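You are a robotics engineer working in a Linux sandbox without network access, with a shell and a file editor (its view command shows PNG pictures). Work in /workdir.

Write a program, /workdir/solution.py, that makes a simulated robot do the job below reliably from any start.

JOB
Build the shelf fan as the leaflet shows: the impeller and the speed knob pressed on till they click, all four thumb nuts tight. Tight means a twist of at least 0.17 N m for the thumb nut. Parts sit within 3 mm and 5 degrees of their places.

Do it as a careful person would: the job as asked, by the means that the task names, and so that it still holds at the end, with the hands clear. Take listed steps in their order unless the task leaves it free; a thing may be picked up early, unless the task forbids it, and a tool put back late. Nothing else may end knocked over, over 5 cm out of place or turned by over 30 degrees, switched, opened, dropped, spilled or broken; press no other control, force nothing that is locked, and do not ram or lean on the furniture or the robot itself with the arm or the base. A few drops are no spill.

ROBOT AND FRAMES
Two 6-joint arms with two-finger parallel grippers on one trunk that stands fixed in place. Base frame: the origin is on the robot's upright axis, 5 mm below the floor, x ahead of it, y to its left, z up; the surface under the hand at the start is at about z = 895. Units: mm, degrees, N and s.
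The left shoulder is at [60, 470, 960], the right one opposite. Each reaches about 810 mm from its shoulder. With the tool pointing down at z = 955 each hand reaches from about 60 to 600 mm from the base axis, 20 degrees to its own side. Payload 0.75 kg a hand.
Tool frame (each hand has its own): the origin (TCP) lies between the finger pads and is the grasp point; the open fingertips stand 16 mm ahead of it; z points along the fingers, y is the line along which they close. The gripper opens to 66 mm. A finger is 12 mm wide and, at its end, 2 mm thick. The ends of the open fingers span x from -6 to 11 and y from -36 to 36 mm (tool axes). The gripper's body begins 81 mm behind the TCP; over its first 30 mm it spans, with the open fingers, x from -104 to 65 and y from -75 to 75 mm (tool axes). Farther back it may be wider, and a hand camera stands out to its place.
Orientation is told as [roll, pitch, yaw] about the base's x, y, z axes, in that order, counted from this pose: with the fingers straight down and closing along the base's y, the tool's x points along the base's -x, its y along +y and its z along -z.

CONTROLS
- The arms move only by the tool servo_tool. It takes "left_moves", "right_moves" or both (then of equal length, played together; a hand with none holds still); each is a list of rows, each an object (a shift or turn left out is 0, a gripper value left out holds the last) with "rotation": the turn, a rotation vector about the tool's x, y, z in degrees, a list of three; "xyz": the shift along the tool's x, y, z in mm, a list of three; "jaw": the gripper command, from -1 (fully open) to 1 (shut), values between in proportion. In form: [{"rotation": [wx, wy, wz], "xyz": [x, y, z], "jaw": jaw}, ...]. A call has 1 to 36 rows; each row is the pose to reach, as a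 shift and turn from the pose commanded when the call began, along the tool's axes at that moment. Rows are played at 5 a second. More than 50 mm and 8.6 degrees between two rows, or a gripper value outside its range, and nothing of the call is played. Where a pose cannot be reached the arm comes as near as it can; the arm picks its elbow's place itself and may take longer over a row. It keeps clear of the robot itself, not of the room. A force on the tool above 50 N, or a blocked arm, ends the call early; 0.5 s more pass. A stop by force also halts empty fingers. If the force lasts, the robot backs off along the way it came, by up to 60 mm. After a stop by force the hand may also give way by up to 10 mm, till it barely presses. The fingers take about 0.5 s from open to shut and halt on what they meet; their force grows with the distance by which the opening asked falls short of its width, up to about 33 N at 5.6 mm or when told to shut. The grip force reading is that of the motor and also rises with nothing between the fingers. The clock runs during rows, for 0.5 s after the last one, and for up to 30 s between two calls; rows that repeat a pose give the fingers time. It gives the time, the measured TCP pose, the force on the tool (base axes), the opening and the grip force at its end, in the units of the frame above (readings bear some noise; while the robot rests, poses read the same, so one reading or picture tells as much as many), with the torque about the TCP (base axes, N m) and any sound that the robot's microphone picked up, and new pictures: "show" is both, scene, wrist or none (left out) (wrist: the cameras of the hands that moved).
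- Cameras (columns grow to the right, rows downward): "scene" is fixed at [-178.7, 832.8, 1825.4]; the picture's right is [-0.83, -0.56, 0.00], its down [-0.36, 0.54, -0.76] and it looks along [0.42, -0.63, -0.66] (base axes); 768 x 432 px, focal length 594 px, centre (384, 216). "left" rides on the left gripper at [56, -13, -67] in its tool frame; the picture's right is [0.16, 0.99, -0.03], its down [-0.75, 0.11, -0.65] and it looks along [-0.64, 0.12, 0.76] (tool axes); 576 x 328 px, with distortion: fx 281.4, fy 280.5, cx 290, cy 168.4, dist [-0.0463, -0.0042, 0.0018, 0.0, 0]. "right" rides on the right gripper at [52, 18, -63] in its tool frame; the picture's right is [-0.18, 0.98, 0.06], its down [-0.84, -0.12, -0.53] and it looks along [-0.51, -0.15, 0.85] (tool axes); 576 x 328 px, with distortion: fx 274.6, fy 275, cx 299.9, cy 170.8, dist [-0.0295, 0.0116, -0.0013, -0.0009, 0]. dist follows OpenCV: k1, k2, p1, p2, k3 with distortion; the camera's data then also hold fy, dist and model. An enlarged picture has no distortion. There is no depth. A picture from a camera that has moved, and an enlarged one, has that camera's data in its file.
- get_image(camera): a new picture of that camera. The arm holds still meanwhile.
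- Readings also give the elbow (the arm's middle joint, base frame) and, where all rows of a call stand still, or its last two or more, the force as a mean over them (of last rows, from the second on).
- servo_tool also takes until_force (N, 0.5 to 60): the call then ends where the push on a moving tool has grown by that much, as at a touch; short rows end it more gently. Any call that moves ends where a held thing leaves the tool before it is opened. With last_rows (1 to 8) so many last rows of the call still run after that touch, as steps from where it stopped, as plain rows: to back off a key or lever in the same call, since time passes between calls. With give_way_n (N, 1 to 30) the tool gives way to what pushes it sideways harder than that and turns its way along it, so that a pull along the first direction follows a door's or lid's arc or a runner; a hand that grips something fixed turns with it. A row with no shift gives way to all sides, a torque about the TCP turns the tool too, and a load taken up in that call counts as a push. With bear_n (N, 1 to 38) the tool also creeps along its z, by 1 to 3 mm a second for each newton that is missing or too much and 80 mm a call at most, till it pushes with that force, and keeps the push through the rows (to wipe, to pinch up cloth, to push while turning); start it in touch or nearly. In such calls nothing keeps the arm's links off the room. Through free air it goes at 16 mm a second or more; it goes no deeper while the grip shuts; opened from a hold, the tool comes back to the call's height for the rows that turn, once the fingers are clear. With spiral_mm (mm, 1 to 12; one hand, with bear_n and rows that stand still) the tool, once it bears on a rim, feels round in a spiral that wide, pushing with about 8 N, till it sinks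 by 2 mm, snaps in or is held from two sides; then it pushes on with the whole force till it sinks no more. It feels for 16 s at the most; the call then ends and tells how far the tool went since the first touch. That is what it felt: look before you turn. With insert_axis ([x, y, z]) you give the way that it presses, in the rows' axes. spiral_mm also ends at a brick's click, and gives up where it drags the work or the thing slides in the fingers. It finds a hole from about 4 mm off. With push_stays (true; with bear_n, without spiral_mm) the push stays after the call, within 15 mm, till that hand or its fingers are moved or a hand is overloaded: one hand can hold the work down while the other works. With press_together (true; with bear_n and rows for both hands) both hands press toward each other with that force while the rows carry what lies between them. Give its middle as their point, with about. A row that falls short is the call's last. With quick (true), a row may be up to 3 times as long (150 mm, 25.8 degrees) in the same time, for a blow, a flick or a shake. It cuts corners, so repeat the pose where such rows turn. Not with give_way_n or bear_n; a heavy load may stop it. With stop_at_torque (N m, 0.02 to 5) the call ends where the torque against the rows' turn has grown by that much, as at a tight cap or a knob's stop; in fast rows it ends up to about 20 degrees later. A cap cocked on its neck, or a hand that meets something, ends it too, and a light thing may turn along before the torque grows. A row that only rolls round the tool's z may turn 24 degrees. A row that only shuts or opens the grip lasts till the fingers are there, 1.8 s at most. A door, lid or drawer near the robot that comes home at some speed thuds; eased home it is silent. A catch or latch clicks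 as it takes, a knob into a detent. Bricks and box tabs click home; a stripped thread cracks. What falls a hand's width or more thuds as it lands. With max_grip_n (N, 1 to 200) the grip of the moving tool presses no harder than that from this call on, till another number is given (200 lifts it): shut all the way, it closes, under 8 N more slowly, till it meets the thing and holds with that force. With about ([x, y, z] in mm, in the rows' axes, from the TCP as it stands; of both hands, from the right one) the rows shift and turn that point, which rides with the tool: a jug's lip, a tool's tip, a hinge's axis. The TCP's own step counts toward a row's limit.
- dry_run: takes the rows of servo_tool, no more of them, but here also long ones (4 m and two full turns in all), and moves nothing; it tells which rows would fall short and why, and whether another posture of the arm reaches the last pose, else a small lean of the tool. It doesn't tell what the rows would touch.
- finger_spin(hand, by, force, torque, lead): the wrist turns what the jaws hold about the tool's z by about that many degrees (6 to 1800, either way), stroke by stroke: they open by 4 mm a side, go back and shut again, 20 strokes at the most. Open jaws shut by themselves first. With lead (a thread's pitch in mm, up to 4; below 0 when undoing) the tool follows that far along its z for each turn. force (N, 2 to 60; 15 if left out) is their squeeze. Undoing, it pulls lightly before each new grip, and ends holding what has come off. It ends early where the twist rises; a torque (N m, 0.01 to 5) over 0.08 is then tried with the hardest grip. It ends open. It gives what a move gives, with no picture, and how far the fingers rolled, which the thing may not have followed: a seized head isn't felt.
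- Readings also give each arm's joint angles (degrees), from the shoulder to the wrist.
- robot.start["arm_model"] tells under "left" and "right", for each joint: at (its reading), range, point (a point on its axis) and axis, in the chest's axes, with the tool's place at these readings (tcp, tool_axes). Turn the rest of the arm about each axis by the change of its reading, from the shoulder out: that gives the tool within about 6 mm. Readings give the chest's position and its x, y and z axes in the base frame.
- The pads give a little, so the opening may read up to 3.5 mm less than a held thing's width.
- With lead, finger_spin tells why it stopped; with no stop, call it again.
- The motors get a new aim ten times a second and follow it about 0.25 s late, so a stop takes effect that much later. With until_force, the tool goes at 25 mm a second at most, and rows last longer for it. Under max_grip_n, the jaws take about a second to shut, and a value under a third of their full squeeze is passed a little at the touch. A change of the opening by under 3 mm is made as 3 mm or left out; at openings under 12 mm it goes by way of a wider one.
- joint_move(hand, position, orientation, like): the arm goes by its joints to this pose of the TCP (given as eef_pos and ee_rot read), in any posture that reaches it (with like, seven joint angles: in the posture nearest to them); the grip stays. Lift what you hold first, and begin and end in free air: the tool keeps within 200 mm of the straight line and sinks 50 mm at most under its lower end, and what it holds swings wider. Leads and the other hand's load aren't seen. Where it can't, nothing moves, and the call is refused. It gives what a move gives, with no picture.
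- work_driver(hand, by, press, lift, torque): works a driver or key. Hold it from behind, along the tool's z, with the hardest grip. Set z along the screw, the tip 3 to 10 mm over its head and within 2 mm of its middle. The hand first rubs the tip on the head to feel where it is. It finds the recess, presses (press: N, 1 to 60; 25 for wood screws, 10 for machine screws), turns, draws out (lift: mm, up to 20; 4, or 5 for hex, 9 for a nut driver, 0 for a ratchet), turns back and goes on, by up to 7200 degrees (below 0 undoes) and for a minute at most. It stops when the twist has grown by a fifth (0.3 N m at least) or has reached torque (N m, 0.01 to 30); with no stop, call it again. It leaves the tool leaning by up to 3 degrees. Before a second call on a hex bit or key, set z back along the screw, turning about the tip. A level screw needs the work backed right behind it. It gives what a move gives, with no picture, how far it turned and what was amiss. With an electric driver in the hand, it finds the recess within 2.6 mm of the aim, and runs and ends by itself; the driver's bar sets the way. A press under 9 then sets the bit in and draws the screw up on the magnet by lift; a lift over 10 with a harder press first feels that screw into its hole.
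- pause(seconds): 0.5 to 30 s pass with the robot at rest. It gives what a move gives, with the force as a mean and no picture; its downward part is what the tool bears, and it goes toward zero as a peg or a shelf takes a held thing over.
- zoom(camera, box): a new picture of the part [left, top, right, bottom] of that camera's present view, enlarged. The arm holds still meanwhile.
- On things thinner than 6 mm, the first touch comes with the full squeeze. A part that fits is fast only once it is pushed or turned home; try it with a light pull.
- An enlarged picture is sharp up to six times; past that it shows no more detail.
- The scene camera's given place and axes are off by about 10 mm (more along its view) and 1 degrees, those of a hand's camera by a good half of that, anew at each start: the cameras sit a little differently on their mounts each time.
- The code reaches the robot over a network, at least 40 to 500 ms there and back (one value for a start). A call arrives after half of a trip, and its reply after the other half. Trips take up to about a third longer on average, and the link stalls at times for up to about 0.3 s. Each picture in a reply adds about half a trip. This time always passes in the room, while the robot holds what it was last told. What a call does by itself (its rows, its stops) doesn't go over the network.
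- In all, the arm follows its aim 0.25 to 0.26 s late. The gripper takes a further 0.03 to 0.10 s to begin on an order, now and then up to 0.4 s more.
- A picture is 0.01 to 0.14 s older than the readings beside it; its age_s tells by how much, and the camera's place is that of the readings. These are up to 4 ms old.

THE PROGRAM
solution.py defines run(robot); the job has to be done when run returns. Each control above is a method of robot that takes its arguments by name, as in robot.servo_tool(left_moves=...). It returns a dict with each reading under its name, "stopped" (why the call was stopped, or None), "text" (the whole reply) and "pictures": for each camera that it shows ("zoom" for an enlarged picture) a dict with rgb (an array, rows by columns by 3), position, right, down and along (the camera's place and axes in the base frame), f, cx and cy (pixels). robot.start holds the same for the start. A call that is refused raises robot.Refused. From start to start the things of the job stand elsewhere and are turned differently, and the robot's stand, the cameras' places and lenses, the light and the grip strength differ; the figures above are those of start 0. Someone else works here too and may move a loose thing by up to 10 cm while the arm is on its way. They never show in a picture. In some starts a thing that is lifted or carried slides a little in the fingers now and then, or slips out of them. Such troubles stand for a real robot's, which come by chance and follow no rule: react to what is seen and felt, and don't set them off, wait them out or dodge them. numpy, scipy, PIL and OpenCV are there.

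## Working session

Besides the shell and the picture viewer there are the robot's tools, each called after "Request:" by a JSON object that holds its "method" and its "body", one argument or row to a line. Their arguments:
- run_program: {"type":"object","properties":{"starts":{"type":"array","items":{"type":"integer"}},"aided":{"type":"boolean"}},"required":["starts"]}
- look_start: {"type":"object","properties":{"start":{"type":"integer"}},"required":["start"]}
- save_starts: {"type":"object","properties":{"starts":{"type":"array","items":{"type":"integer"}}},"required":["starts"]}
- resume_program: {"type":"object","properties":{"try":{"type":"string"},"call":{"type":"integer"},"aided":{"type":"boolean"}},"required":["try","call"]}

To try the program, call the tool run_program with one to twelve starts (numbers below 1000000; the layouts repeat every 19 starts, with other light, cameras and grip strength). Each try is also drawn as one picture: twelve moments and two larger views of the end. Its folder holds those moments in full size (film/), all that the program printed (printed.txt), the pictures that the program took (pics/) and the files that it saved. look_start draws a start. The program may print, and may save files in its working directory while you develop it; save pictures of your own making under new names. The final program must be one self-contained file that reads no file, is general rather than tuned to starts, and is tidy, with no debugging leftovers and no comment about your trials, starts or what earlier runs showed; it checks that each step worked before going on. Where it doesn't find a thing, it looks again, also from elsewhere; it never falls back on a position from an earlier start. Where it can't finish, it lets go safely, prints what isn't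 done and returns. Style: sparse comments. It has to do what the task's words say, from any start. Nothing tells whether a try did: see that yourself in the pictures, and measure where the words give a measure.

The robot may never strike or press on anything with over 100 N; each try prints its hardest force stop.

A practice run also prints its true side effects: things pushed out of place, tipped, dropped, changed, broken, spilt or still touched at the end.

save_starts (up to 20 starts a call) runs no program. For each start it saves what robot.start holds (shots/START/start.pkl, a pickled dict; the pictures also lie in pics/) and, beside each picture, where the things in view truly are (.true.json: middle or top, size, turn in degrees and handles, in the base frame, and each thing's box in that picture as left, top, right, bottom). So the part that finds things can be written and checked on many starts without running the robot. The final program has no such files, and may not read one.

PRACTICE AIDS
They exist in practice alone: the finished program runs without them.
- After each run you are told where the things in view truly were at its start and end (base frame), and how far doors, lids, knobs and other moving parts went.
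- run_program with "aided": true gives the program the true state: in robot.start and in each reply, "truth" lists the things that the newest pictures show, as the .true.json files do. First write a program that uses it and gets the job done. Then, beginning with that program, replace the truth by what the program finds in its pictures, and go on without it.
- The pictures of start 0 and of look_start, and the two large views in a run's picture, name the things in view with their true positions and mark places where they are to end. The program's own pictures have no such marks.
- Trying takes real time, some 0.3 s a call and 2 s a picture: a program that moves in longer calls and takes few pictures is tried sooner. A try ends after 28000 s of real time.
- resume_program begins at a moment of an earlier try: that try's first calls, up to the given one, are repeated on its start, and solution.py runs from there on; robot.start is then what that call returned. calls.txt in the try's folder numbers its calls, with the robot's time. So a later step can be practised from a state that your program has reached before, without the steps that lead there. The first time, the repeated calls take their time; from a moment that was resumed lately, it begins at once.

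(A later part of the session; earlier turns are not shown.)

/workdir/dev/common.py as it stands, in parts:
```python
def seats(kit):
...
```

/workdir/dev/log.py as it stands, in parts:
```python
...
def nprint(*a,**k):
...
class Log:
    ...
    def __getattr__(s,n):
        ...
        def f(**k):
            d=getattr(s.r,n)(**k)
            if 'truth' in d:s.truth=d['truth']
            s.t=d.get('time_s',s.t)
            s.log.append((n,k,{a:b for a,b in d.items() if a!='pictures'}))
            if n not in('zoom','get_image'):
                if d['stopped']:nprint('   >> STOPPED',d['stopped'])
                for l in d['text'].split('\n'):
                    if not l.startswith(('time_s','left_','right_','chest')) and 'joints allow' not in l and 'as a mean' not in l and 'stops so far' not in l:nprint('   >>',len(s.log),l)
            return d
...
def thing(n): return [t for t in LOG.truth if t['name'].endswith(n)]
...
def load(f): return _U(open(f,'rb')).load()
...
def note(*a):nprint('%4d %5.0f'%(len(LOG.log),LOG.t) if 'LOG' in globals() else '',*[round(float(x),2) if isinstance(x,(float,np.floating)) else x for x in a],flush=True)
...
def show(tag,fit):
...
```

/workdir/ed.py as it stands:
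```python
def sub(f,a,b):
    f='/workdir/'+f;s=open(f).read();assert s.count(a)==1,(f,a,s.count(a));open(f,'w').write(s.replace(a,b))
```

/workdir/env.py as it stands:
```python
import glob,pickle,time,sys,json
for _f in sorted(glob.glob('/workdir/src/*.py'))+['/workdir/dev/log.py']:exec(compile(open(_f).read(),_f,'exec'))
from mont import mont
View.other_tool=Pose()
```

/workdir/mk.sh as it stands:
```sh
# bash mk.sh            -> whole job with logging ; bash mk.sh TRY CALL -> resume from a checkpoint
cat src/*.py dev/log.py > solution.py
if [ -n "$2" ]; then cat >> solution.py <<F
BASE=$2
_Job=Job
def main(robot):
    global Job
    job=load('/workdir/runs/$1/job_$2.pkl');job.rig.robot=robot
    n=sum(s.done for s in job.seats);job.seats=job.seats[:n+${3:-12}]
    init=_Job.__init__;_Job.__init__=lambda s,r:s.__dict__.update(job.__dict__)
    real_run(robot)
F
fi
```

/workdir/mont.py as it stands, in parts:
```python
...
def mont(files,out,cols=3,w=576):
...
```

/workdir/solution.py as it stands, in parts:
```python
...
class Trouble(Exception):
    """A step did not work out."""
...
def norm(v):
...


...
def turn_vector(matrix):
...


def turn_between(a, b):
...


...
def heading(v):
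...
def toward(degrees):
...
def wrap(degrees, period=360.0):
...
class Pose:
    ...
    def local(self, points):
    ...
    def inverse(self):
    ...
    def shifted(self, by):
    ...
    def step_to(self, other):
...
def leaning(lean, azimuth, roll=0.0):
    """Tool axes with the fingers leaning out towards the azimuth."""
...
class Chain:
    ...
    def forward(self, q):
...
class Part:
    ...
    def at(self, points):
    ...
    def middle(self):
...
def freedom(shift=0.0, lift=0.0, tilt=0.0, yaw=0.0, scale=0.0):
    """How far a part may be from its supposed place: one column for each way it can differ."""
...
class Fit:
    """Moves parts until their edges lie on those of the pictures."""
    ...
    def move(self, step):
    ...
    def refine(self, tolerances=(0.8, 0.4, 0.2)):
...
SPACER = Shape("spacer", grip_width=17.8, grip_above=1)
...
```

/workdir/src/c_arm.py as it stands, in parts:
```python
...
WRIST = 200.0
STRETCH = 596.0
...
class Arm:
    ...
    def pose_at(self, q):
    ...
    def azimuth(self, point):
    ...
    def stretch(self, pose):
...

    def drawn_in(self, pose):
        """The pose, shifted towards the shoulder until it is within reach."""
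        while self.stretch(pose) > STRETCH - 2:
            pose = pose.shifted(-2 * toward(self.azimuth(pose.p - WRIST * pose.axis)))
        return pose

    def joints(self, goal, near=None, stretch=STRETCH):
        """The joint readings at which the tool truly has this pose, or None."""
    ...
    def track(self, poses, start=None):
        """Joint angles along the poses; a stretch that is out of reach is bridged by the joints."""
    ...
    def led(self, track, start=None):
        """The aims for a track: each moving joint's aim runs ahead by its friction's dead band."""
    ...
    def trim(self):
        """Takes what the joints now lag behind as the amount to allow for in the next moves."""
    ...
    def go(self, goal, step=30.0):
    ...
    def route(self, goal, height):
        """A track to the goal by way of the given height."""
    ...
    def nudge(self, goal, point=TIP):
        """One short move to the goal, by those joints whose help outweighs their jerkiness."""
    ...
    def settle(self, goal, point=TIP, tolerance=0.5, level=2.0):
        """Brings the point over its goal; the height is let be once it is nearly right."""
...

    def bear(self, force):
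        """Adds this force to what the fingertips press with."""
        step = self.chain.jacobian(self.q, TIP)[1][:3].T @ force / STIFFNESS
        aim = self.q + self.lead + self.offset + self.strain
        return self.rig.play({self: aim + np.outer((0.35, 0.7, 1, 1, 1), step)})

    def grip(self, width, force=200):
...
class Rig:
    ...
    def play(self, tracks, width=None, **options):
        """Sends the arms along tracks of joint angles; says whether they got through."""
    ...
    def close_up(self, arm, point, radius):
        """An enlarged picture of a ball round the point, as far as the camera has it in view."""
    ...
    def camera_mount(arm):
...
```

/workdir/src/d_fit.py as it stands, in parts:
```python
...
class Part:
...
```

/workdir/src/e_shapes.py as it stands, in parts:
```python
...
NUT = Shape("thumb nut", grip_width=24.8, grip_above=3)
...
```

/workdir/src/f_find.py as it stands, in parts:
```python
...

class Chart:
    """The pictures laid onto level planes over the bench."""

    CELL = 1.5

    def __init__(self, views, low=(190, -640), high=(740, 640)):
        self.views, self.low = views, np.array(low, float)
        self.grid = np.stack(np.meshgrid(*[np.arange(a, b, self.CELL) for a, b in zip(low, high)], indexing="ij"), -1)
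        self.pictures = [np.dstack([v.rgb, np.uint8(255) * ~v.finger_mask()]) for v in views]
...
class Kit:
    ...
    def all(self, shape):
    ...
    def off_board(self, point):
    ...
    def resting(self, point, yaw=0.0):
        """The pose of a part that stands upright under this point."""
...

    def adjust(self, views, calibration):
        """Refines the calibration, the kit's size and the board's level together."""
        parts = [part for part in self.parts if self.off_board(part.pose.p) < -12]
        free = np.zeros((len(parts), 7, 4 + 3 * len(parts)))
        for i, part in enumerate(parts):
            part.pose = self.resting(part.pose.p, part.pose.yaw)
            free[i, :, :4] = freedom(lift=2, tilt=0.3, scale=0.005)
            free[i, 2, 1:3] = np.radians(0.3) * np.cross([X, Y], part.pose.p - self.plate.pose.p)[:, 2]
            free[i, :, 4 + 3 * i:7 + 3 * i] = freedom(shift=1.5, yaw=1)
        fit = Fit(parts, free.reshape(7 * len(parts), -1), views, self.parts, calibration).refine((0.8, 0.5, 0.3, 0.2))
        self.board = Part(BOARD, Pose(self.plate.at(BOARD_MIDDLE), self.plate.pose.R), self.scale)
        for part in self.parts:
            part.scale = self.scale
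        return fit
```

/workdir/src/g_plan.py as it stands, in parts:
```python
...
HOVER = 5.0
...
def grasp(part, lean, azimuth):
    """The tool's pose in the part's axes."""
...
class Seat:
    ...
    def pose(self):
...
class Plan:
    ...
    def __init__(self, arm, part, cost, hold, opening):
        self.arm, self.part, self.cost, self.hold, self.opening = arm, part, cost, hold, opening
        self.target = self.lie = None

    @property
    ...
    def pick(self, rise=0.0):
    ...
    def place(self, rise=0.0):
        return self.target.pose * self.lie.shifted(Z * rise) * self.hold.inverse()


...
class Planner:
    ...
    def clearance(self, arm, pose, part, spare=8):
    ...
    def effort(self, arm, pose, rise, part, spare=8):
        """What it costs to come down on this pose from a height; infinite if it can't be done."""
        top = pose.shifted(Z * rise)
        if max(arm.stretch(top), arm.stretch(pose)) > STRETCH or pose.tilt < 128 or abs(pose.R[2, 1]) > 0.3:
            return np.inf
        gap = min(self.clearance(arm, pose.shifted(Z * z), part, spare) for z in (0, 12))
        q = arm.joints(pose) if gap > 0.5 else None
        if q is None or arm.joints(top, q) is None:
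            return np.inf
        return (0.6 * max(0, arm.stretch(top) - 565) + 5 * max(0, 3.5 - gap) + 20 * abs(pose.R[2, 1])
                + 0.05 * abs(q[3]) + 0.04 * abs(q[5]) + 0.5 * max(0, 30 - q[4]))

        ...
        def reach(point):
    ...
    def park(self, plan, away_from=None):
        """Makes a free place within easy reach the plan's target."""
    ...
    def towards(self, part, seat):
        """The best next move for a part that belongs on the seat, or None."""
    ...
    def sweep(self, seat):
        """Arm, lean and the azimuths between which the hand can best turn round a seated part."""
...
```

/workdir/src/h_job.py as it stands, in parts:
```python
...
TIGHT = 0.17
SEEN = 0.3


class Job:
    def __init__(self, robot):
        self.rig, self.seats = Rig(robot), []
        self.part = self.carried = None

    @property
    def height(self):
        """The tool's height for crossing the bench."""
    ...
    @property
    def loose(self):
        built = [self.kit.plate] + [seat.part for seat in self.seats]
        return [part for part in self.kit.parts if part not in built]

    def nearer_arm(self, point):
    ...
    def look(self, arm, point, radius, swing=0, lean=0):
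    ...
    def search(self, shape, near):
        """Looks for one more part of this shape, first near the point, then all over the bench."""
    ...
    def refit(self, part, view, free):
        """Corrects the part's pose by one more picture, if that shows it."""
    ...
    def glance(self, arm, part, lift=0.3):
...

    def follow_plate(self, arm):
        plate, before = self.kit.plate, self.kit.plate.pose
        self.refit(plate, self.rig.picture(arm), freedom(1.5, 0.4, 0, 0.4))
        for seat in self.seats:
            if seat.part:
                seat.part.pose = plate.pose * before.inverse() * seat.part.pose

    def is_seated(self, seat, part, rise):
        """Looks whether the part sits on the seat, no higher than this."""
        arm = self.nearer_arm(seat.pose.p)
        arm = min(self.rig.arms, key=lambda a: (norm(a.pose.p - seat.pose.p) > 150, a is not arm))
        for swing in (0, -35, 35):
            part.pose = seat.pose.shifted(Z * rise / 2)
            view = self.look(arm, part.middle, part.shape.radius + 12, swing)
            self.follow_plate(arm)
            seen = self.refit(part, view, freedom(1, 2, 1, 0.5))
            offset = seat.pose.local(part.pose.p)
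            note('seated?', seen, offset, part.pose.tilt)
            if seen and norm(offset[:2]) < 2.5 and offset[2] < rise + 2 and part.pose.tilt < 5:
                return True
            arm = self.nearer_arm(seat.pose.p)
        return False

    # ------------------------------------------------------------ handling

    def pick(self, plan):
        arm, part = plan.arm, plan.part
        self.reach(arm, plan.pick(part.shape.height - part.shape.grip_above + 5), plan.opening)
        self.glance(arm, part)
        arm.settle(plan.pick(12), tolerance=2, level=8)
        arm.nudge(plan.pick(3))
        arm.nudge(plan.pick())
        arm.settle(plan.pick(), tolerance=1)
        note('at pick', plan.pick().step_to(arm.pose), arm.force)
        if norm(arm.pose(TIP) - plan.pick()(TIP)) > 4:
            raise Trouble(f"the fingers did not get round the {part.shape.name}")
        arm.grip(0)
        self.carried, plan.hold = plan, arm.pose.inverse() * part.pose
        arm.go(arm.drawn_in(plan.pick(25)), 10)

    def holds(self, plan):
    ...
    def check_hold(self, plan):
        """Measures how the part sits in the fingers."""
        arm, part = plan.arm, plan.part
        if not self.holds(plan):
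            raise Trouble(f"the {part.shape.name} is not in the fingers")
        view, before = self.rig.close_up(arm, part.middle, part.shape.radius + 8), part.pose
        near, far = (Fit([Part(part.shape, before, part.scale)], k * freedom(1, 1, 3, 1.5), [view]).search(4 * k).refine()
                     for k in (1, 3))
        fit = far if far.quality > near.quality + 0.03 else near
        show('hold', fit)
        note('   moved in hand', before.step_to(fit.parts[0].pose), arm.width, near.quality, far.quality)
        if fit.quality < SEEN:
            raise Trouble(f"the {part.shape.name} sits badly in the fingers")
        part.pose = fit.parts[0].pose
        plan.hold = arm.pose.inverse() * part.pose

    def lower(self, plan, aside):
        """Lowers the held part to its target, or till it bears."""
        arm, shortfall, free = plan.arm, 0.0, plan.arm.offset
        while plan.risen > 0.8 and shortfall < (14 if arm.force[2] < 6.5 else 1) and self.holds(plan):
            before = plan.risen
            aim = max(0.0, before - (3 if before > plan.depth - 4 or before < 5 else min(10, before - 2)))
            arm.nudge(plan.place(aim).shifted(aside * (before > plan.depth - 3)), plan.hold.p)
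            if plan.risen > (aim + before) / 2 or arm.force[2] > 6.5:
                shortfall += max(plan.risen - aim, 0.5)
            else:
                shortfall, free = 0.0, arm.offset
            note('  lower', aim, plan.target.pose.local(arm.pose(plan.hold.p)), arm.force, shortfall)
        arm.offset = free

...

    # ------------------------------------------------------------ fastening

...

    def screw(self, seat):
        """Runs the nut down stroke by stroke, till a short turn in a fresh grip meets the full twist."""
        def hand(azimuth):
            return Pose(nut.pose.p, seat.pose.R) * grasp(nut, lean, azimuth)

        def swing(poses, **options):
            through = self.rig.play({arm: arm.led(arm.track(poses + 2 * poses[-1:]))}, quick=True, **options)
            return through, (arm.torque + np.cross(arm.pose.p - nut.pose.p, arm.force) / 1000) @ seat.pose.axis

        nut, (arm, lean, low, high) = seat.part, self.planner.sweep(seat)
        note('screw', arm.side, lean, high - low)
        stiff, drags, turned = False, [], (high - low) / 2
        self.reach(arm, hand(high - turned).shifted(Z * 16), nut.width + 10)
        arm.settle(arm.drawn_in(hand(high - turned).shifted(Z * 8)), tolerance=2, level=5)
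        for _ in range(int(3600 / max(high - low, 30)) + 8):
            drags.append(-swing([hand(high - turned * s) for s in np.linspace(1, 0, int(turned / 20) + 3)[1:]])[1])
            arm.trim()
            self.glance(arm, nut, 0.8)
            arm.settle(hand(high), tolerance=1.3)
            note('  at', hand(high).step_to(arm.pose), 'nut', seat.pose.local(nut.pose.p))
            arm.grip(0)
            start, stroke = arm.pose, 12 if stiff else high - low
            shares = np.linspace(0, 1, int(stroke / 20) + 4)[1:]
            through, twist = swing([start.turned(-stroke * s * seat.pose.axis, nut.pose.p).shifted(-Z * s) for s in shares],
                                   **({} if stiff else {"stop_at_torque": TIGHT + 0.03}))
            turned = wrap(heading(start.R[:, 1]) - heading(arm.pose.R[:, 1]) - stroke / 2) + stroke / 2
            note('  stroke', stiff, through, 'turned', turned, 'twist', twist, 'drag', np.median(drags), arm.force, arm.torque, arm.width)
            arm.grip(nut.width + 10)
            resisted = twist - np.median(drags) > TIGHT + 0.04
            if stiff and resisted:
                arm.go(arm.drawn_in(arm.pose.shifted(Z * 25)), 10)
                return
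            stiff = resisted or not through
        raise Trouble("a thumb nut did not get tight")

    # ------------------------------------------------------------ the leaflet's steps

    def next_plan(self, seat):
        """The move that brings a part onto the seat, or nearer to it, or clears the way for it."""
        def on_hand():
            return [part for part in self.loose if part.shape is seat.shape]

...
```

```bash
cd /workdir && for s in 42 52 56; do f=runs/021_start$s/notes.txt; echo "-- $s"; grep -A1 "refit wall" $f | grep -v "^--" | paste - - | awk '$1<730{printf "%s q%s e%d ",$1,$7,$9; for(i=1;i<=NF;i++) if($i=="by"){s="";for(j=i+1;j<=NF;j++)s=s" "$j; gsub(/[\[\]]/,"",s); split(s,a," "); printf "(%.1f %.1f %.1f y%.1f) | ",a[1],a[2],a[3],a[6]}}'; echo; done; f=runs/021_start52/notes.txt;  awk '($1>=239&&$1<=247)||($1>=282&&$1<=334)' $f | cut -c1-140
```

```text
-- 42
70 q0.56 e21 (-0.3 0.3 -0.1 y-0.1) | 94 q0.5 e16 (-0.7 0.0 0.1 y0.5) | 137 q0.55 e13 (-0.3 -0.1 0.5 y-0.1) | 155 q0.51 e27 (0.3 0.3 -0.2 y-0.1) | 168 q0.51 e15 (-0.2 -0.1 -0.1 y-0.2) | 190 q0.49 e44 (0.4 0.2 0.3 y0.1) | 205 q0.46 e19 (-0.4 0.1 -0.1 y0.1) | 223 q0.55 e39 (0.1 0.2 -0.1 y0.1) | 237 q0.49 e9 (-0.1 -0.7 -0.1 y-0.1) | 252 q0.7 e37 (0.5 0.4 0.2 y0.0) | 267 q0.46 e8 (-0.2 0.0 0.1 y0.1) | 284 q0.63 e29 (-0.1 0.1 0.1 y-0.1) | 296 q0.65 e30 (0.1 -0.3 0.0 y-0.0) | 317 q0.35 e5 (-0.5 -1.0 -0.0 y-0.0) | 337 q0.38 e5 (0.2 0.4 -0.0 y0.3) | 371 q0.73 e8 (-0.0 0.4 -0.1 y-0.1) | 383 q0.6 e4 (-0.1 0.1 -0.1 y0.1) | 506 q0.51 e7 (0.3 0.5 0.0 y-0.2) | 520 q0.35 e2 (-0.4 -0.7 -0.1 y-0.1) | 535 q0.38 e2 (0.2 -0.8 -0.1 y-0.1) | 672 q0.77 e18 (0.3 0.0 -0.1 y-0.2) | 688 q0.3 e1 (0.5 -0.2 0.0 y-0.0) | 698 q0.3 e1 (0.1 -0.2 -0.0 y0.0) | 710 q0.0 e0 (0.0 0.0 0.0 y0.0) | 
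-- 52
68 q0.59 e14 (-0.8 0.2 0.3 y-0.2) | 94 q0.58 e45 (0.8 -0.7 0.1 y-0.1) | 107 q0.64 e34 (-0.1 0.3 -0.0 y-0.1) | 131 q0.59 e34 (-0.0 -0.1 -0.1 y0.2) | 147 q0.57 e25 (-0.2 -0.2 -0.1 y0.1) | 171 q0.6 e56 (-0.3 -0.0 0.1 y-0.1) | 206 q0.61 e28 (0.1 0.3 0.1 y-0.1) | 218 q0.63 e28 (0.1 0.1 0.0 y0.0) | 234 q0.53 e46 (0.2 0.1 0.1 y-0.1) | 251 q0.63 e35 (-0.0 -0.2 0.0 y0.2) | 254 q0.61 e25 (-0.5 0.2 0.3 y0.3) | 257 q0.63 e28 (0.8 -0.2 -0.2 y-0.2) | 283 q0.05 e1 (3.0 -2.6 0.5 y0.2) | 301 q0.04 e1 (-0.8 3.1 -0.3 y0.2) | 315 q0.06 e1 (3.3 -2.1 0.5 y0.2) | 337 q0.67 e37 (-0.2 -0.3 -0.1 y0.1) | 350 q0.5 e7 (-0.1 0.1 -0.4 y0.2) | 367 q0.68 e37 (0.1 -0.3 0.1 y-0.1) | 378 q0.65 e35 (0.1 0.1 -0.1 y-0.2) | 418 q0.27 e8 (1.1 0.6 0.6 y-0.8) | 437 q0.23 e6 (-1.1 -0.2 -0.3 y0.8) | 454 q0.63 e33 (-0.7 -0.6 -0.3 y0.7) | 471 q0.37 e2 (0.3 0.1 0.0 y0.0) | 486 q0.67 e13 (-0.7 -0.0 -0.2 y0.1) | 
-- 56
89 q0.59 e31 (-0.1 0.1 -0.3 y-0.1) | 111 q0.57 e43 (-0.3 -0.1 0.3 y0.3) | 150 q0.55 e19 (0.5 -0.3 0.4 y-0.4) | 170 q0.57 e48 (0.0 -0.2 -0.2 y-0.1) | 184 q0.61 e41 (-0.2 -0.1 -0.1 y0.1) | 202 q0.52 e41 (0.0 -0.0 0.2 y-0.1) | 265 q0.61 e37 (-0.2 -0.1 -0.3 y0.1) | 289 q0.6 e53 (0.4 -0.4 0.1 y-0.1) | 310 q0.05 e0 (-0.1 -1.0 0.2 y0.3) | 329 q0.04 e0 (-0.3 0.9 -0.1 y-0.1) | 346 q0.7 e38 (-0.1 0.9 0.1 y-0.1) | 361 q0.49 e5 (0.1 -0.4 -0.1 y0.1) | 375 q0.68 e35 (0.1 0.3 -0.1 y-0.1) | 390 q0.63 e30 (-0.1 -0.2 0.0 y0.1) | 405 q0.35 e4 (0.1 0.7 0.2 y-0.5) | 422 q0.33 e7 (-0.4 0.5 0.4 y0.1) | 441 q0.45 e4 (0.2 -0.4 -0.9 y0.1) | 454 q0.52 e8 (0.4 -0.8 0.3 y0.4) | 698 q0.59 e8 (-2.1 4.3 0.0 y0.3) | 714 q0.38 e2 (0.0 0.5 0.1 y0.0) | 721 q0.23 e1 (0.3 -1.6 0.1 y-0.1) | 
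 240   491 refit frame q 0.67 ev 55.47 [618.14 242.29 900.44] tilt 0.39 wob 0.26
 240   491    by [-0.08  0.33  0.16 -0.02  0.02  0.05]
 240   491    settle [ 0.1   1.79 16.25] [-0.36 -0.54 -0.32]
 241   494    settle [ 0.28 -0.16  4.2 ] [-0.02 -0.16 -0.01]
 243   498    settle [-0.42 -1.02 -0.05] [0.42 0.03 0.2 ]
 244   500    settle [-0.07 -0.57 -0.78] [0.1  0.12 0.27]
 244   500 at pick [-0.1  -0.51 -0.8  -0.1  -0.12 -0.27] [-1.1  0.6  1. ]
 247   506 TROUBLE the left arm was stopped on its way
 282   582 hold frame q 0.59 ev 21.61 [564.04  61.62 973.31] tilt 0.85 wob 0.18
 282   582    moved in hand [-1.19 -0.72  0.03  0.17  0.25  0.05] 27.5 0.59 0.59
 283   582 refit wall plate q 0.05 ev 1.33 [571.37  26.69 902.84] tilt 0.25 wob 0.49
 283   582    by [ 2.96 -2.63  0.52  0.   -0.    0.16]
 283   582    settle [-2.38 -0.52  3.92] [-0.67 -0.58  0.2 ]
 284   586    settle [ 0.59 -0.4   4.07] [-0.63  0.27  0.1 ]
 285   587    settle [ 0.3  -0.59 -2.35] [-0.43  0.01 -0.08]
 286   589    settle [-0.88  0.46  1.94] [-0.72 -0.38 -0.29]
 287   590    settle [ 2.81 -0.2   3.67] [-0.37  0.5  -0.51]
 288   592    settle [-1.04 -0.97  2.18] [-0.35 -0.4  -0.23]
 289   594    settle [ 0.54  1.73 -1.77] [-1.49 -0.09  0.11]
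 291   597   lower 48.24 [-0.72  1.08 49.63] [-5.4  4.6 -1.4] 0.0
 292   598   lower 45.7 [ 0.69  0.4  47.53] [-6.3  3.9 -1.5] 0.0
 293   600   lower 43.59 [ 0.56  0.91 47.71] [-3.   1.9  0.4] 3.18
 294   602   lower 43.77 [ 0.1   0.49 47.21] [-2.5  1.1  0.9] 5.68
 295   604   lower 43.27 [ 0.26  0.18 47.09] [-6.4  4.4  0.6] 8.56
 296   605   lower 43.16 [ 0.4   0.24 46.98] [-4.2  3.2  3.5] 11.45
 297   607   lower 43.05 [ 0.55  0.4  46.28] [-7.1  7.3  4.5] 13.75
 298   609   lower 42.34 [ 0.55  0.41 46.18] [-6.8  4.7  5.7] 16.65
 298   609 BLOCKED 45.24
 300   610 hold frame q 0.52 ev 24.6 [564.63  62.29 974.61] tilt 1.37 wob 0.06
 300   610    moved in hand [ 0.09 -0.37  0.3  -0.98 -0.59 -0.42] 27.6 0.52 0.52
 301   610 refit wall plate q 0.04 ev 1.17 [567.66  32.45 902.05] tilt 0.25 wob 0.25
 301   610    by [-0.75  3.13 -0.27 -0.   -0.    0.19]
 301   610    settle [-1.79  0.15  5.22] [0.89 0.94 0.61]
 302   613    settle [-1.17 -0.14  1.35] [1.2  0.95 0.67]
 303   615    settle [-1.17 -0.14  1.35] [1.2  0.95 0.67]
 304   616    settle [-0.65 -0.52  1.68] [1.37 1.31 0.76]
 305   618    settle [-0.36 -0.43  1.62] [1.74 1.17 0.58]
 306   619   lower 51.39 [ 0.22 -0.6  52.63] [ 5.7 -5.4  1. ] 0.0
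 307   621   lower 48.69 [ 0.48 -1.02 49.23] [ 7.5 -4.8  0. ] 0.0
 308   623   lower 45.29 [ 0.66 -0.77 47.24] [ 6.3 -5.2  1.2] 0.0
 309   625   lower 43.3 [ 0.52 -0.1  47.01] [ 4.4 -2.9  2.8] 2.77
 310   626   lower 43.07 [ 0.03 -0.93 41.29] [-6.3  5.6 -1.7] 0.0
 311   628   lower 30.36 [-0.09  0.83 35.71] [-6.   4.1  1.3] 0.0
 312   630   lower 24.77 [ 0.7   0.95 32.78] [-6.9  5.2  7.7] 7.07
 312   630 BLOCKED 31.85
 314   632 hold frame q 0.51 ev 25.97 [567.26  64.59 971.24] tilt 0.48 wob 0.06
 314   632    moved in hand [ 0.21 -0.03 -0.39 -0.16 -0.45  0.1 ] 27.6 0.51 0.5
 315   632 refit wall plate q 0.06 ev 1.56 [571.74  27.17 902.8 ] tilt 0.25 wob 0.46
 315   632    by [ 3.33 -2.14  0.49 -0.   -0.    0.17]
 315   632    settle [-0.46  2.45  1.85] [-0.33  0.59 -0.17]
 316   635    settle [-1.   -2.07  4.56] [ 1.04  0.58 -0.08]
 317   637    settle [1.1  1.38 0.78] [ 0.02  1.19 -0.04]
 318   638    settle [-0.85 -0.34  0.23] [ 0.54  0.57 -0.15]
 319   640    settle [-0.97 -0.47  0.22] [ 0.61  0.53 -0.19]
 320   641    settle [-0.93 -0.    0.04] [ 0.48  0.61 -0.01]
 321   643    settle [ 0.91 -0.07  0.62] [0.39 1.16 0.03]
 323   646   lower 49.58 [ 0.79  0.55 54.06] [ 4.5 -3.9  0.7] 3.55
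 324   648   lower 50.12 [ 1.83  1.37 50.77] [ 5.4 -4.6  0.3] 0.0
 325   649   lower 46.83 [-0.77  1.38 47.92] [ 5.2 -4.  -0.6] 0.0
 326   651   lower 43.99 [ 0.8   0.82 46.05] [ 6.1 -3.6  1.1] 0.0
 327   653   lower 42.11 [ 0.57  0.08 40.8 ] [ 6.  -5.1  0. ] 0.0
 328   655   lower 29.87 [ 0.8   0.02 33.03] [ 4.8 -4.7  0.2] 0.0
 329   657   lower 22.09 [ 0.43 -0.55 23.81] [ 5.3 -3.8 -0.4] 0.0
 330   659   lower 12.87 [-0.23  0.54 14.35] [ 7.6 -5.1  0.6] 0.0
 331   661   lower 3.41 [-0.23 -0.97  2.9 ] [-1.6  1.9  0.2] 0.0
 332   663   lower 0.0 [-0.4  -0.43  0.99] [-1.8  1.3  0.9] 0.0
```

```bash
cd /workdir && awk '($1>=99&&$1<=108)' runs/021_start42/notes.txt | cut -c1-150; python3 -c "
from mont import mont
import glob
g=lambda s,p:sorted(glob.glob(f'runs/021_start{s}/d{p}*'))
mont(g(42,'0107')[:1]+g(52,'028')[-2:]+g(52,'0497')[:1]+g(56,'0914')[:1]+g(56,'071')[:1],'pics/m.png',3,512)"
```

```text
 100   171 refit spacer q 0.69 ev 17.37 [462.3  361.77 885.81] tilt 0.57 wob 0.38
 100   171    by [ 0.14 -0.2   0.23  0.01  0.01 -0.  ]
 100   171    settle [-1.4  -0.68  4.2 ] [ 0.58 -0.5   0.28]
 102   174    settle [-0.65  1.45 -0.46] [ 0.44  0.08 -0.33]
 103   175    settle [ 0.16  0.5  -0.25] [ 0.82  0.18 -0.54]
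 103   175 at pick [ 0.09  0.67 -0.3  -0.82 -0.18  0.54] [-0.1  1.   1.6]
 107   182 hold spacer q 0.13 ev 1.2 [478.47  -3.39 957.08] tilt 3.55 wob 0.1
 107   182    moved in hand [-2.87 -6.28  2.25 -2.95  2.37 -0.09] 15.2 0.09 0.13
 107   182 TROUBLE the spacer sits badly in the fingers
```

View /workdir/pics/m.png

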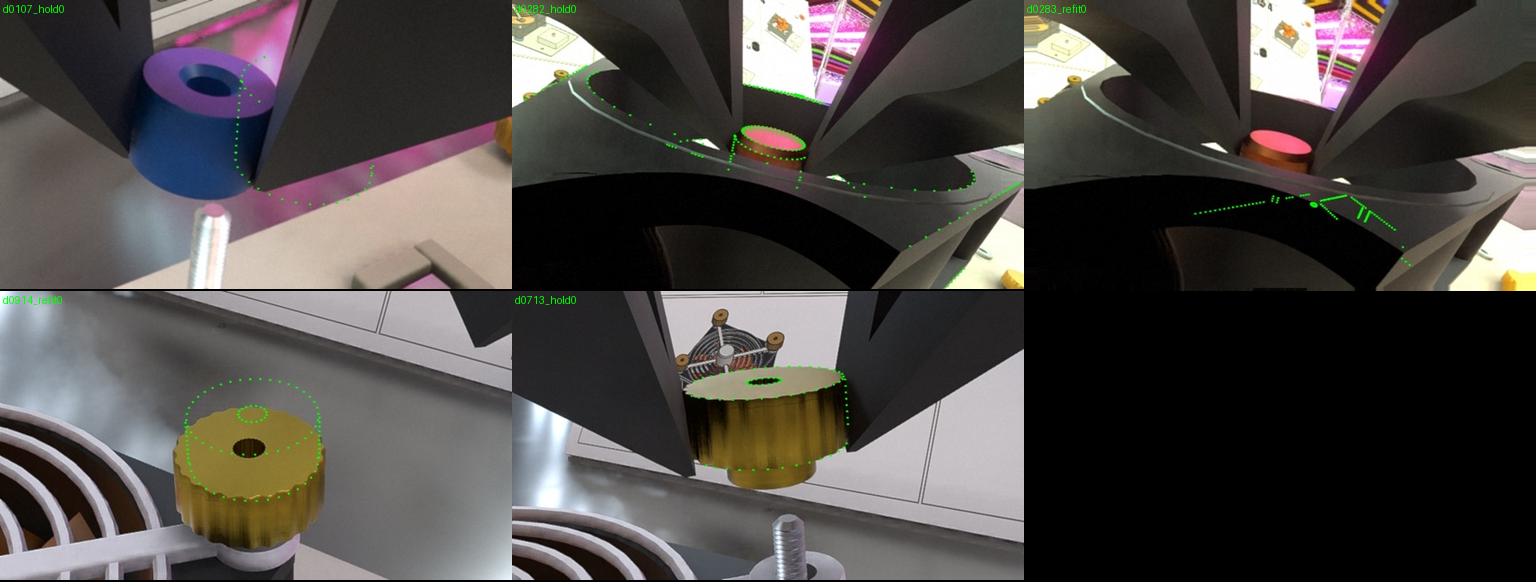

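```bash
cd /workdir && cat > t.py <<'E'
exec(open('env.py').read())
st,log=pickle.load(open('runs/021_start42/log.pkl','rb'))
for i in range(101,108):
    n,k,d=log[i];print(i+1,n,k.get('box'),d.get('time_s'),d.get('left_eef_pos'),d.get('left_ee_rot'),d.get('left_grip_width'),d['text'][:100] if n=='zoom' else '')
print([k['box'] for n,k,d in log[:210] if n=='zoom' ][6:])
import os
for f in sorted(glob.glob('runs/021_start42/pics/*.json'))[44:48]:print(f,str(json.load(open(f)))[:300])
job=load('runs/021_start52/job_454.pkl');seat=job.seats[7];P=job.planner;nut=Part(NUT,seat.pose,job.kit.scale)
for arm in job.rig.arms[:1]:
      for lean in (46,49):
        T=[seat.pose*grasp(nut,lean,arm.azimuth(seat.pose.p)-seat.pose.yaw+s) for s in range(-30,31,5)]
        print(arm.side,lean,' '.join('%d/%d'%(arm.stretch(t),P.clearance(arm,t,nut)) for t in T),arm.joints(T[6]),job.rig.camera_mount(arm).p)
E
python3 t.py
```

```text
102 servo_tool None 174.0 [452.4, 368.9, 906.0] [-2.1, -28.7, -14.3] 28.9 
103 servo_tool None 175.2 [453.2, 368.0, 906.2] [-2.5, -28.9, -13.9] 29.2 
104 servo_tool None 176.2 [454.6, 374.1, 906.4] [-2.2, -28.8, -13.8] 15.2 
105 servo_tool None 177.6 [454.6, 373.5, 929.7] [-1.5, -28.5, -14.8] 15.2 
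106 servo_tool None 182.0 [482.7, 17.7, 978.2] [-1.7, -28.1, -45.6] 15.2 
107 zoom [187, 64, 352, 158] None None None None 3.41 times; it has an f, cx and cy of its own
108 servo_tool None 183.0 [482.7, 17.7, 978.2] [-1.7, -28.1, -45.6] 15.2 
[[213, 50, 360, 134], [204, 72, 367, 165], [239, 53, 349, 116], [243, 38, 356, 102], [248, 45, 367, 113], [217, 38, 373, 126], [187, 64, 352, 158], [240, 34, 355, 100], [245, 43, 364, 111], [238, 43, 350, 107], [244, 43, 364, 111], [213, 37, 372, 127], [208, 70, 370, 162], [239, 52, 346, 113], [244, 43, 352, 105], [246, 43, 363, 110], [213, 62, 358, 144], [208, 74, 371, 166], [239, 45, 352, 109], [242, 45, 355, 110], [239, 43, 363, 113], [222, 54, 370, 138], [207, 73, 369, 165]]
runs/021_start42/pics/1014_zoom.json {'position': [431.6, -298.7, 1071.5], 'right': [0.1172, 0.992, 0.0476], 'down': [0.7633, -0.1206, 0.6346], 'along': [0.6353, -0.038, -0.7713], 'f': 905.5, 'cx': 380.0, 'cy': 583.2, 'age_s': 0.023}
runs/021_start42/pics/1016_zoom.json {'position': [429.1, -320.5, 988.5], 'right': [0.0699, 0.9937, 0.0881], 'down': [0.6202, -0.1125, 0.7764], 'along': [0.7813, 0.0003, -0.6241], 'f': 722.3, 'cx': 311.8, 'cy': 461.9, 'age_s': 0.049}
runs/021_start42/pics/1027_zoom.json {'position': [386.5, -74.5, 1018.6], 'right': [-0.4484, 0.891, 0.0719], 'down': [0.5897, 0.2343, 0.7729], 'along': [0.6717, 0.389, -0.6304], 'f': 654.5, 'cx': 302.2, 'cy': 309.9, 'age_s': 0.025}
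runs/021_start42/pics/1028_right.json {'position': [386.5, -74.5, 1018.6], 'right': [-0.4484, 0.891, 0.0719], 'down': [0.5896, 0.2343, 0.7729], 'along': [0.6717, 0.389, -0.6304], 'f': 231.6, 'cx': 280.2, 'cy': 159.3, 'fy': 231.3, 'dist': [-0.0614, 0.031, -0.0008, 0.0011, 0], 'model': 'radial', 'age_s': 0.044}
left 46 613/4 606/3 600/0 595/0 592/-1 590/-1 589/0 590/1 592/6 595/7 600/7 606/7 613/7 [37.8  50.14 37.5   4.57 45.3  -0.7 ] [ 45.86  -8.15 -55.28]
left 49 606/4 598/0 592/-1 586/-2 583/-2 581/-1 580/-1 581/1 583/3 586/7 592/7 598/7 606/7 [37.81 47.29 44.42  4.61 38.23 -0.73] [ 45.86  -8.15 -55.28]
```

```bash
cd /workdir && python3 - <<'E'
from ed import sub
f='src/c_arm.py'
sub(f,'''        """The pose, shifted towards the shoulder until it is within reach."""
        while self.stretch(pose) > STRETCH - 2:
            pose = pose.shifted(-2 * toward(self.azimuth(pose.p - WRIST * pose.axis)))
        return pose
''','''        """The pose, shifted towards the shoulder and set straighter until the arm can take it."""
        straighten = turn_vector(turn_between(pose.axis, leaning(10, self.azimuth(pose.p))[:, 2]))
        for share in np.linspace(0, 1, 21):
            near = pose.turned(share * straighten)
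            while self.stretch(near) > STRETCH - 2:
                near = near.shifted(-2 * toward(self.azimuth(near.p - WRIST * near.axis)))
            if self.joints(near) is not None:
                break
        return near
''')
sub(f,'''    def bear(self, force):''','''    def wiggle(self, middle, point):
        """Circles the point round its place in the given pose, and goes on bearing down meanwhile."""
        phases = np.arange(30, 721, 30)
        sizes = np.sin(np.radians(phases / 4))
        poses = [middle.turned(Z * 0.8 * size * np.sin(np.radians(1.5 * phase)), middle(point))
                 .shifted(1.6 * size * toward(phase)) for phase, size in zip(phases, sizes)]
        self.rig.play({self: self.led(self.track(poses))})
        self.trim()

    def bear(self, force):''')
f='src/g_plan.py'
sub(f,"if q is None or arm.joints(top, q) is None:","if q is None or np.abs(q[3:]).max() > 155 or arm.joints(top, q) is None:")
f='src/f_find.py'
sub(f,'''    def adjust(self, views, calibration):''','''    def move(self, change):
        """Moves the board with all that is on it."""
        for part in [part for part in self.parts if self.off_board(part.pose.p) < 0] + [self.board]:
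            part.pose = change * part.pose

    def follow(self, built, view):
        """Finds the plate and the parts built on it again; says whether the picture shows them."""
        def attempt(reach):
            free, copies = freedom(0.35 * reach, 0.4, 0, 0.12 * reach), [Part(p.shape, p.pose, p.scale) for p in built]
            swings = [np.radians(np.cross(free[3:6].T, part.pose.p - self.plate.pose.p)).T for part in built]
            together = np.vstack([free + np.pad(swing, ((0, 4), (0, 0))) for swing in swings])
            return Fit(copies, together, [view], copies).search(reach).refine()

        fit = max(map(attempt, (4, 14)), key=lambda fit: fit.quality)
        show('group', fit)
        before = self.plate.pose
        if fit.quality > SEEN:
            self.move(fit.parts[0].pose * self.plate.pose.inverse())
            mid = self.plate.pose
            last = Fit([self.plate], freedom(0.3, 0.1, 0, 0.15), [view], built).refine()
            note('   plate by', before.step_to(mid)[[0, 1, 2, 5]], mid.step_to(self.plate.pose)[[0, 1, 2, 5]], last.quality, last.evidence)
        return fit.quality > SEEN

    def adjust(self, views, calibration):''')
sub(f,'''class Chart:''','''SEEN = 0.3


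class Chart:''')
f='src/h_job.py'
sub(f,'SEEN = 0.3\n','')
sub(f,'''    def loose(self):
        built = [self.kit.plate] + [seat.part for seat in self.seats]
        return [part for part in self.kit.parts if part not in built]
''','''    def built(self):
        return [self.kit.plate] + [seat.part for seat in self.seats if seat.part]

    @property
    def loose(self):
        return [part for part in self.kit.parts if part not in self.built]
''')
s=open(f).read();i=s.index('    def follow_plate(self');j=s.index('    # ------------------------------------------------------------ handling')
s=s[:i]+'''    def is_seated(self, seat, part, rise):
        """Looks where the plate now is, and whether the part sits on its seat at about this height."""
        arm = min(self.rig.arms, key=lambda arm: norm(arm.pose.p - seat.pose.p))
        for swing in (0, -35, 35):
            view = self.look(arm, (seat.pose.p + 2 * self.kit.plate.at((-15, 0, 40))) / 3, 90, swing)
            part.pose = seat.pose.shifted(Z * rise)
            if self.kit.follow([other for other in self.built if other is not part] + [part], view):
                view = self.rig.close_up(arm, part.middle, part.shape.radius + 12)
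                seen, offset = self.refit(part, view, freedom(1, 1.5, 1, 0.5)), seat.pose.local(part.pose.p)
                note('seated?', seen, offset, part.pose.tilt)
                if seen and norm(offset[:2]) < 2.5 and offset[2] < rise + 2.5 and part.pose.tilt < 5:
                    return True
            arm = self.nearer_arm(seat.pose.p)
        return False

'''+s[j:]
i=s.index('    def lower(self');j=s.index('    # ------------------------------------------------------------ fastening')
s=s[:i]+'''    def lower(self, plan):
        """Lowers the held part to its target, with a wiggle or two where it catches."""
        arm, shortfall, free, wiggles = plan.arm, 0.0, plan.arm.offset, 2 * (plan.depth > 0)
        while plan.risen > 0.8 and self.holds(plan):
            before = plan.risen
            aim = max(0.0, before - (3 if before > plan.depth - 4 or before < 5 else min(10, before - 2)))
            if shortfall < (12 if arm.force[2] < 6.5 else 1):
                arm.nudge(plan.place(aim), plan.hold.p)
            elif wiggles and before > 2:
                arm.wiggle(plan.place(before), plan.hold.p)
                wiggles, shortfall = wiggles - 1, 4.0
                note('WIGGLE', before, plan.risen)
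            else:
                break
            if plan.risen > (aim + before) / 2 or arm.force[2] > 6.5:
                shortfall += max(plan.risen - aim, 3 * (before < 2), 0.5)
            else:
                shortfall, free = 0.0, arm.offset
            note('  lower', aim, plan.target.pose.local(arm.pose(plan.hold.p)), arm.force, shortfall)
        arm.offset = free

    def put(self, plan):
        arm, part = plan.arm, plan.part
        hover = plan.depth + HOVER
        self.reach(arm, plan.place(hover + 12))
        for aside in [np.zeros(3)] * 2 + list(1.5 * toward(np.array([0, 120, 240]))):
            if plan.depth:
                self.check_hold(plan)
                if self.planner.clearance(arm, plan.place(), part) < -2.5:
                    raise Trouble(f"the {part.shape.name} has turned in the fingers")
            if plan.risen > hover + 8:
                arm.nudge(arm.drawn_in(plan.place(hover + 5)), plan.hold.p)
            plan.aside = aside
            arm.settle(plan.place(hover), plan.hold.p, 0.6 if plan.depth else 3, 3)
            self.lower(plan)
            if plan.risen < max(2.0, plan.depth - 30) or not plan.depth:
                break
            note('BLOCKED', plan.risen)
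            arm.go(plan.place(hover + 3), 8)
            arm.trim()
        else:
            raise Trouble(f"the {part.shape.name} does not go onto its seat")
        if arm.force[2] > 5:
            arm.go(arm.pose)
        self.holds(plan)
        arm.grip(part.width + 8)
        self.carried = None
        arm.go(arm.drawn_in(plan.place(max(hover, 15) + 8)), 10)

    def let_go(self):
        """Sets down what is held, and lifts the hands off the work."""
        plan = self.carried
        if plan:
            plan.arm.grip(0)
            if not self.holds(plan):
                plan.part.pose, self.carried = self.kit.resting(plan.part.middle, plan.part.pose.yaw), None
            elif self.planner.park(plan):
                self.put(plan)
            else:
                raise Trouble(f"there is no room to set the {plan.part.shape.name} down")
        for arm in self.rig.arms:
            if arm.pose.p[2] < self.height - 25:
                arm.go(arm.pose)
                arm.grip(arm.width + 8)
                arm.go(arm.drawn_in(arm.pose.shifted(Z * (self.height - arm.pose.p[2]))), 15)

'''+s[j:]
i=s.index('    def screw(self');j=s.index("    # ------------------------------------------------------------ the leaflet's steps")
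s=s[:i]+'''    def screw(self, seat):
        """Runs the nut down stroke by stroke, till a slow turn in a fresh grip meets the twist asked for."""
        def hand(by):
            return Pose(nut.pose.p, seat.pose.R) * grasp(nut, lean, high - by)

        def swing(poses, **options):
            return self.rig.play({arm: arm.led(arm.track(poses + poses[-1:]))}, quick=True, **options)

        def twist(by, step, shift=0.0, **options):
            shares = np.linspace(0, 1, int(by / step) + 3)[1:]
            return swing([arm.pose.turned(-by * s * seat.pose.axis, nut.pose.p).shifted(shift * s) for s in shares], **options)

        nut, (arm, lean, low, high) = seat.part, self.planner.sweep(seat)
        note('screw', arm.side, lean, high - low)
        # The loose board is kept from creeping; at the end of the arm's reach it is drawn a little nearer.
        outward, span = toward(arm.azimuth(nut.pose.p)), high - low
        home = nut.pose.p - 18 * outward * (span < 36 and not self.drawn_nearer)
        stiff, turned, total, limits = False, span / 2, 0.0, [0.2, 0.27, 0.34]
        self.reach(arm, hand(turned).shifted(Z * 16), nut.width + 10)
        arm.settle(arm.drawn_in(hand(turned).shifted(Z * 8)), tolerance=2, level=5)
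        drawing = norm(home - nut.pose.p) > 1
        while total < 2900:
            swing([arm.drawn_in(hand(turned * s), 5) for s in np.linspace(1, 0, int(abs(turned) / 20) + 3)[1:]])
            arm.trim()
            before = nut.pose.p
            self.glance(arm, nut, 0.8)
            self.kit.move(Pose((nut.pose.p - before) * [1, 1, 0]), nut)
            creep = (nut.pose.p - home) @ outward
            if drawing and creep < 3:
                self.drawn_nearer = True
                return self.screw(seat)
            arm.settle(arm.drawn_in(hand(0), 5), tolerance=1.3)
            note('  at', hand(0).step_to(arm.pose)[:3], 'rise', seat.pose.local(nut.pose.p)[2], 'creep', creep, nut.pose.p - home, nut_yaw(nut))
            arm.grip(0)
            start, stroke = arm.pose, min(max(span - 8, 12), 36) if stiff else span
            through = twist(stroke, 2 if stiff else 20, -Z - outward * np.clip(0.7 * creep, -3, 3) * (not stiff),
                            stop_at_torque=limits[0])
            note('  stroke', stiff, through, limits[0], 'turned', turn_vector(start.R @ arm.pose.R.T)[2], arm.force, arm.torque, arm.width)
            if stiff and (not through or len(limits) < 3):
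                twist(8, 2)
                note('  last', arm.torque)
                limits = [] if through else limits[1:]
            turned = wrap(heading(start.R[:, 1]) - heading(arm.pose.R[:, 1]) - stroke / 2) + stroke / 2
            arm.grip(nut.width + 10)
            if not limits:
                return arm.go(arm.drawn_in(arm.pose.shifted(Z * 25)), 10)
            stiff, total = not through, total + max(turned, 20)
        raise Trouble("a thumb nut did not get tight")

'''+s[j:]
open(f,'w').write(s)
sub(f,"        self.part = self.carried = None\n","        self.part = self.carried = None\n        self.drawn_nearer = False\n")
sub(f,'''        arm.grip(0)
        self.carried, plan.hold = plan, arm.pose.inverse() * part.pose
''','''        hold = arm.pose.inverse() * part.pose
        arm.grip(0)
        self.carried, plan.hold = plan, hold.shifted(-Y * hold.p[1])
''')
sub('src/c_arm.py','def drawn_in(self, pose):','def drawn_in(self, pose, beyond=-2):')
sub('src/c_arm.py','self.stretch(near) > STRETCH - 2:','self.stretch(near) > STRETCH + beyond:')
sub('src/c_arm.py','if self.joints(near) is not None:','if self.joints(near, stretch=np.inf) is not None:')
sub('src/f_find.py','''    def move(self, change):
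        """Moves the board with all that is on it."""
        for part in [part for part in self.parts if self.off_board(part.pose.p) < 0] + [self.board]:''','''    def move(self, change, moved=None):
        """Moves the board with all that is on it."""
        for part in [p for p in self.parts if p is not moved and self.off_board(p.pose.p) < 0] + [self.board]:''')
sub('src/g_plan.py','''        self.target = self.lie = None
''','''        self.target, self.lie, self.aside = None, None, np.zeros(3)
''')
sub('src/g_plan.py','self.lie.shifted(Z * rise) * self.hold','self.lie.shifted(Z * rise + self.aside) * self.hold')
sub('dev/log.py',"            s.t=d.get('time_s',s.t)\n","            s.t=d.get('time_s',s.t)\n            if s.t>LIMIT:raise SystemExit('dev time limit')\n")
sub('dev/log.py',"                if d['stopped']:nprint('   >> STOPPED',d['stopped'])\n","")
sub('dev/log.py',"and 'stops so far' not in l:","and 'stops so far' not in l and 'torque grew' not in l:")
open('dev/log.py','a').write('''LIMIT=2600
def nut_yaw(nut):
    T=[t for t in thing('nut') if norm(np.array(t['centre'])-nut.middle)<25]
    return T[0]['yaw'] if T else ''
''')
E
cat > sm.sh <<'E'
# summary of a run's notes: bash sm.sh 022 [pattern]
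for d in runs/$1_start*; do echo "## $d $(grep END $d/notes.txt) $(grep adjust $d/notes.txt | sed 's/.*\] \[/[/')"; grep -E "${2:-TROUBLE|BLOCKED|WIGGLE|>>|seated\? False|search}" $d/notes.txt | grep -v "heard: snap" | cut -c1-${3:-130} | sed 's/  */ /g' | head -${4:-14}; done
E
bash mk.sh && python3 -m py_compile solution.py && cat > t.py <<'E'
exec(open('env.py').read())
import os
from PIL import Image
job=load('runs/021_start42/job_950.pkl');kit=job.kit
v=job.rig.arms[0].wide;t=time.time()
kit.move(Pose((5,-4,0)))
print(kit.follow(job.built,v),time.time()-t)
job=load('runs/021_start43/'+sorted(f for f in os.listdir('runs/021_start43') if f.startswith('job'))[-1]);arm=job.rig.arms[0]
for p in job.kit.all(SPACER):
  if p.pose.tilt>30:
    t=time.time();pl=job.planner.towards(p,job.seats[1]);print(p.pose.axis,180-pl.hold.tilt,pl.cost,pl.target.pose.p,pl.lie.tilt,arm.joints(pl.pick()),time.time()-t)
    r=arm.route(arm.drawn_in(pl.pick(16)),job.height);print(len(r),np.abs(np.diff(r,axis=0)).max(0))
    arm.q=arm.joints(pl.pick(25));arm.read=arm.chain.forward(arm.q);r=arm.route(pl.place(17),job.height);print(len(r),np.abs(np.diff(r,axis=0)).max(0),[round(arm.pose_at(q).p[2]) for q in r])
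E
python3 t.py; rm -f d0*.jpg
```

```text
 group wall plate q 0.5 ev 104.9 [434.91  20.94 886.78] tilt 0.48 wob 0.71Traceback (most recent call last):
  File "/workdir/t.py", line 7, in <module>
    print(kit.follow(job.built,v),time.time()-t)
          ~~~~~~~~~~^^^^^^^^^^^^^
  File "/workdir/src/f_find.py", line 209, in follow
    show('group', fit)
    ~~~~^^^^^^^^^^^^^^
  File "/workdir/dev/log.py", line 55, in show
    for i,v in enumerate(fit.views[:2]):cv2.imwrite('d%04d_%s%d.jpg'%(len(LOG.log),tag,i),draw(v,fit.parts,1,fit.others)[...,::-1])
                                                                          ^^^
NameError: name 'LOG' is not defined. Did you mean: 'Log'?
```

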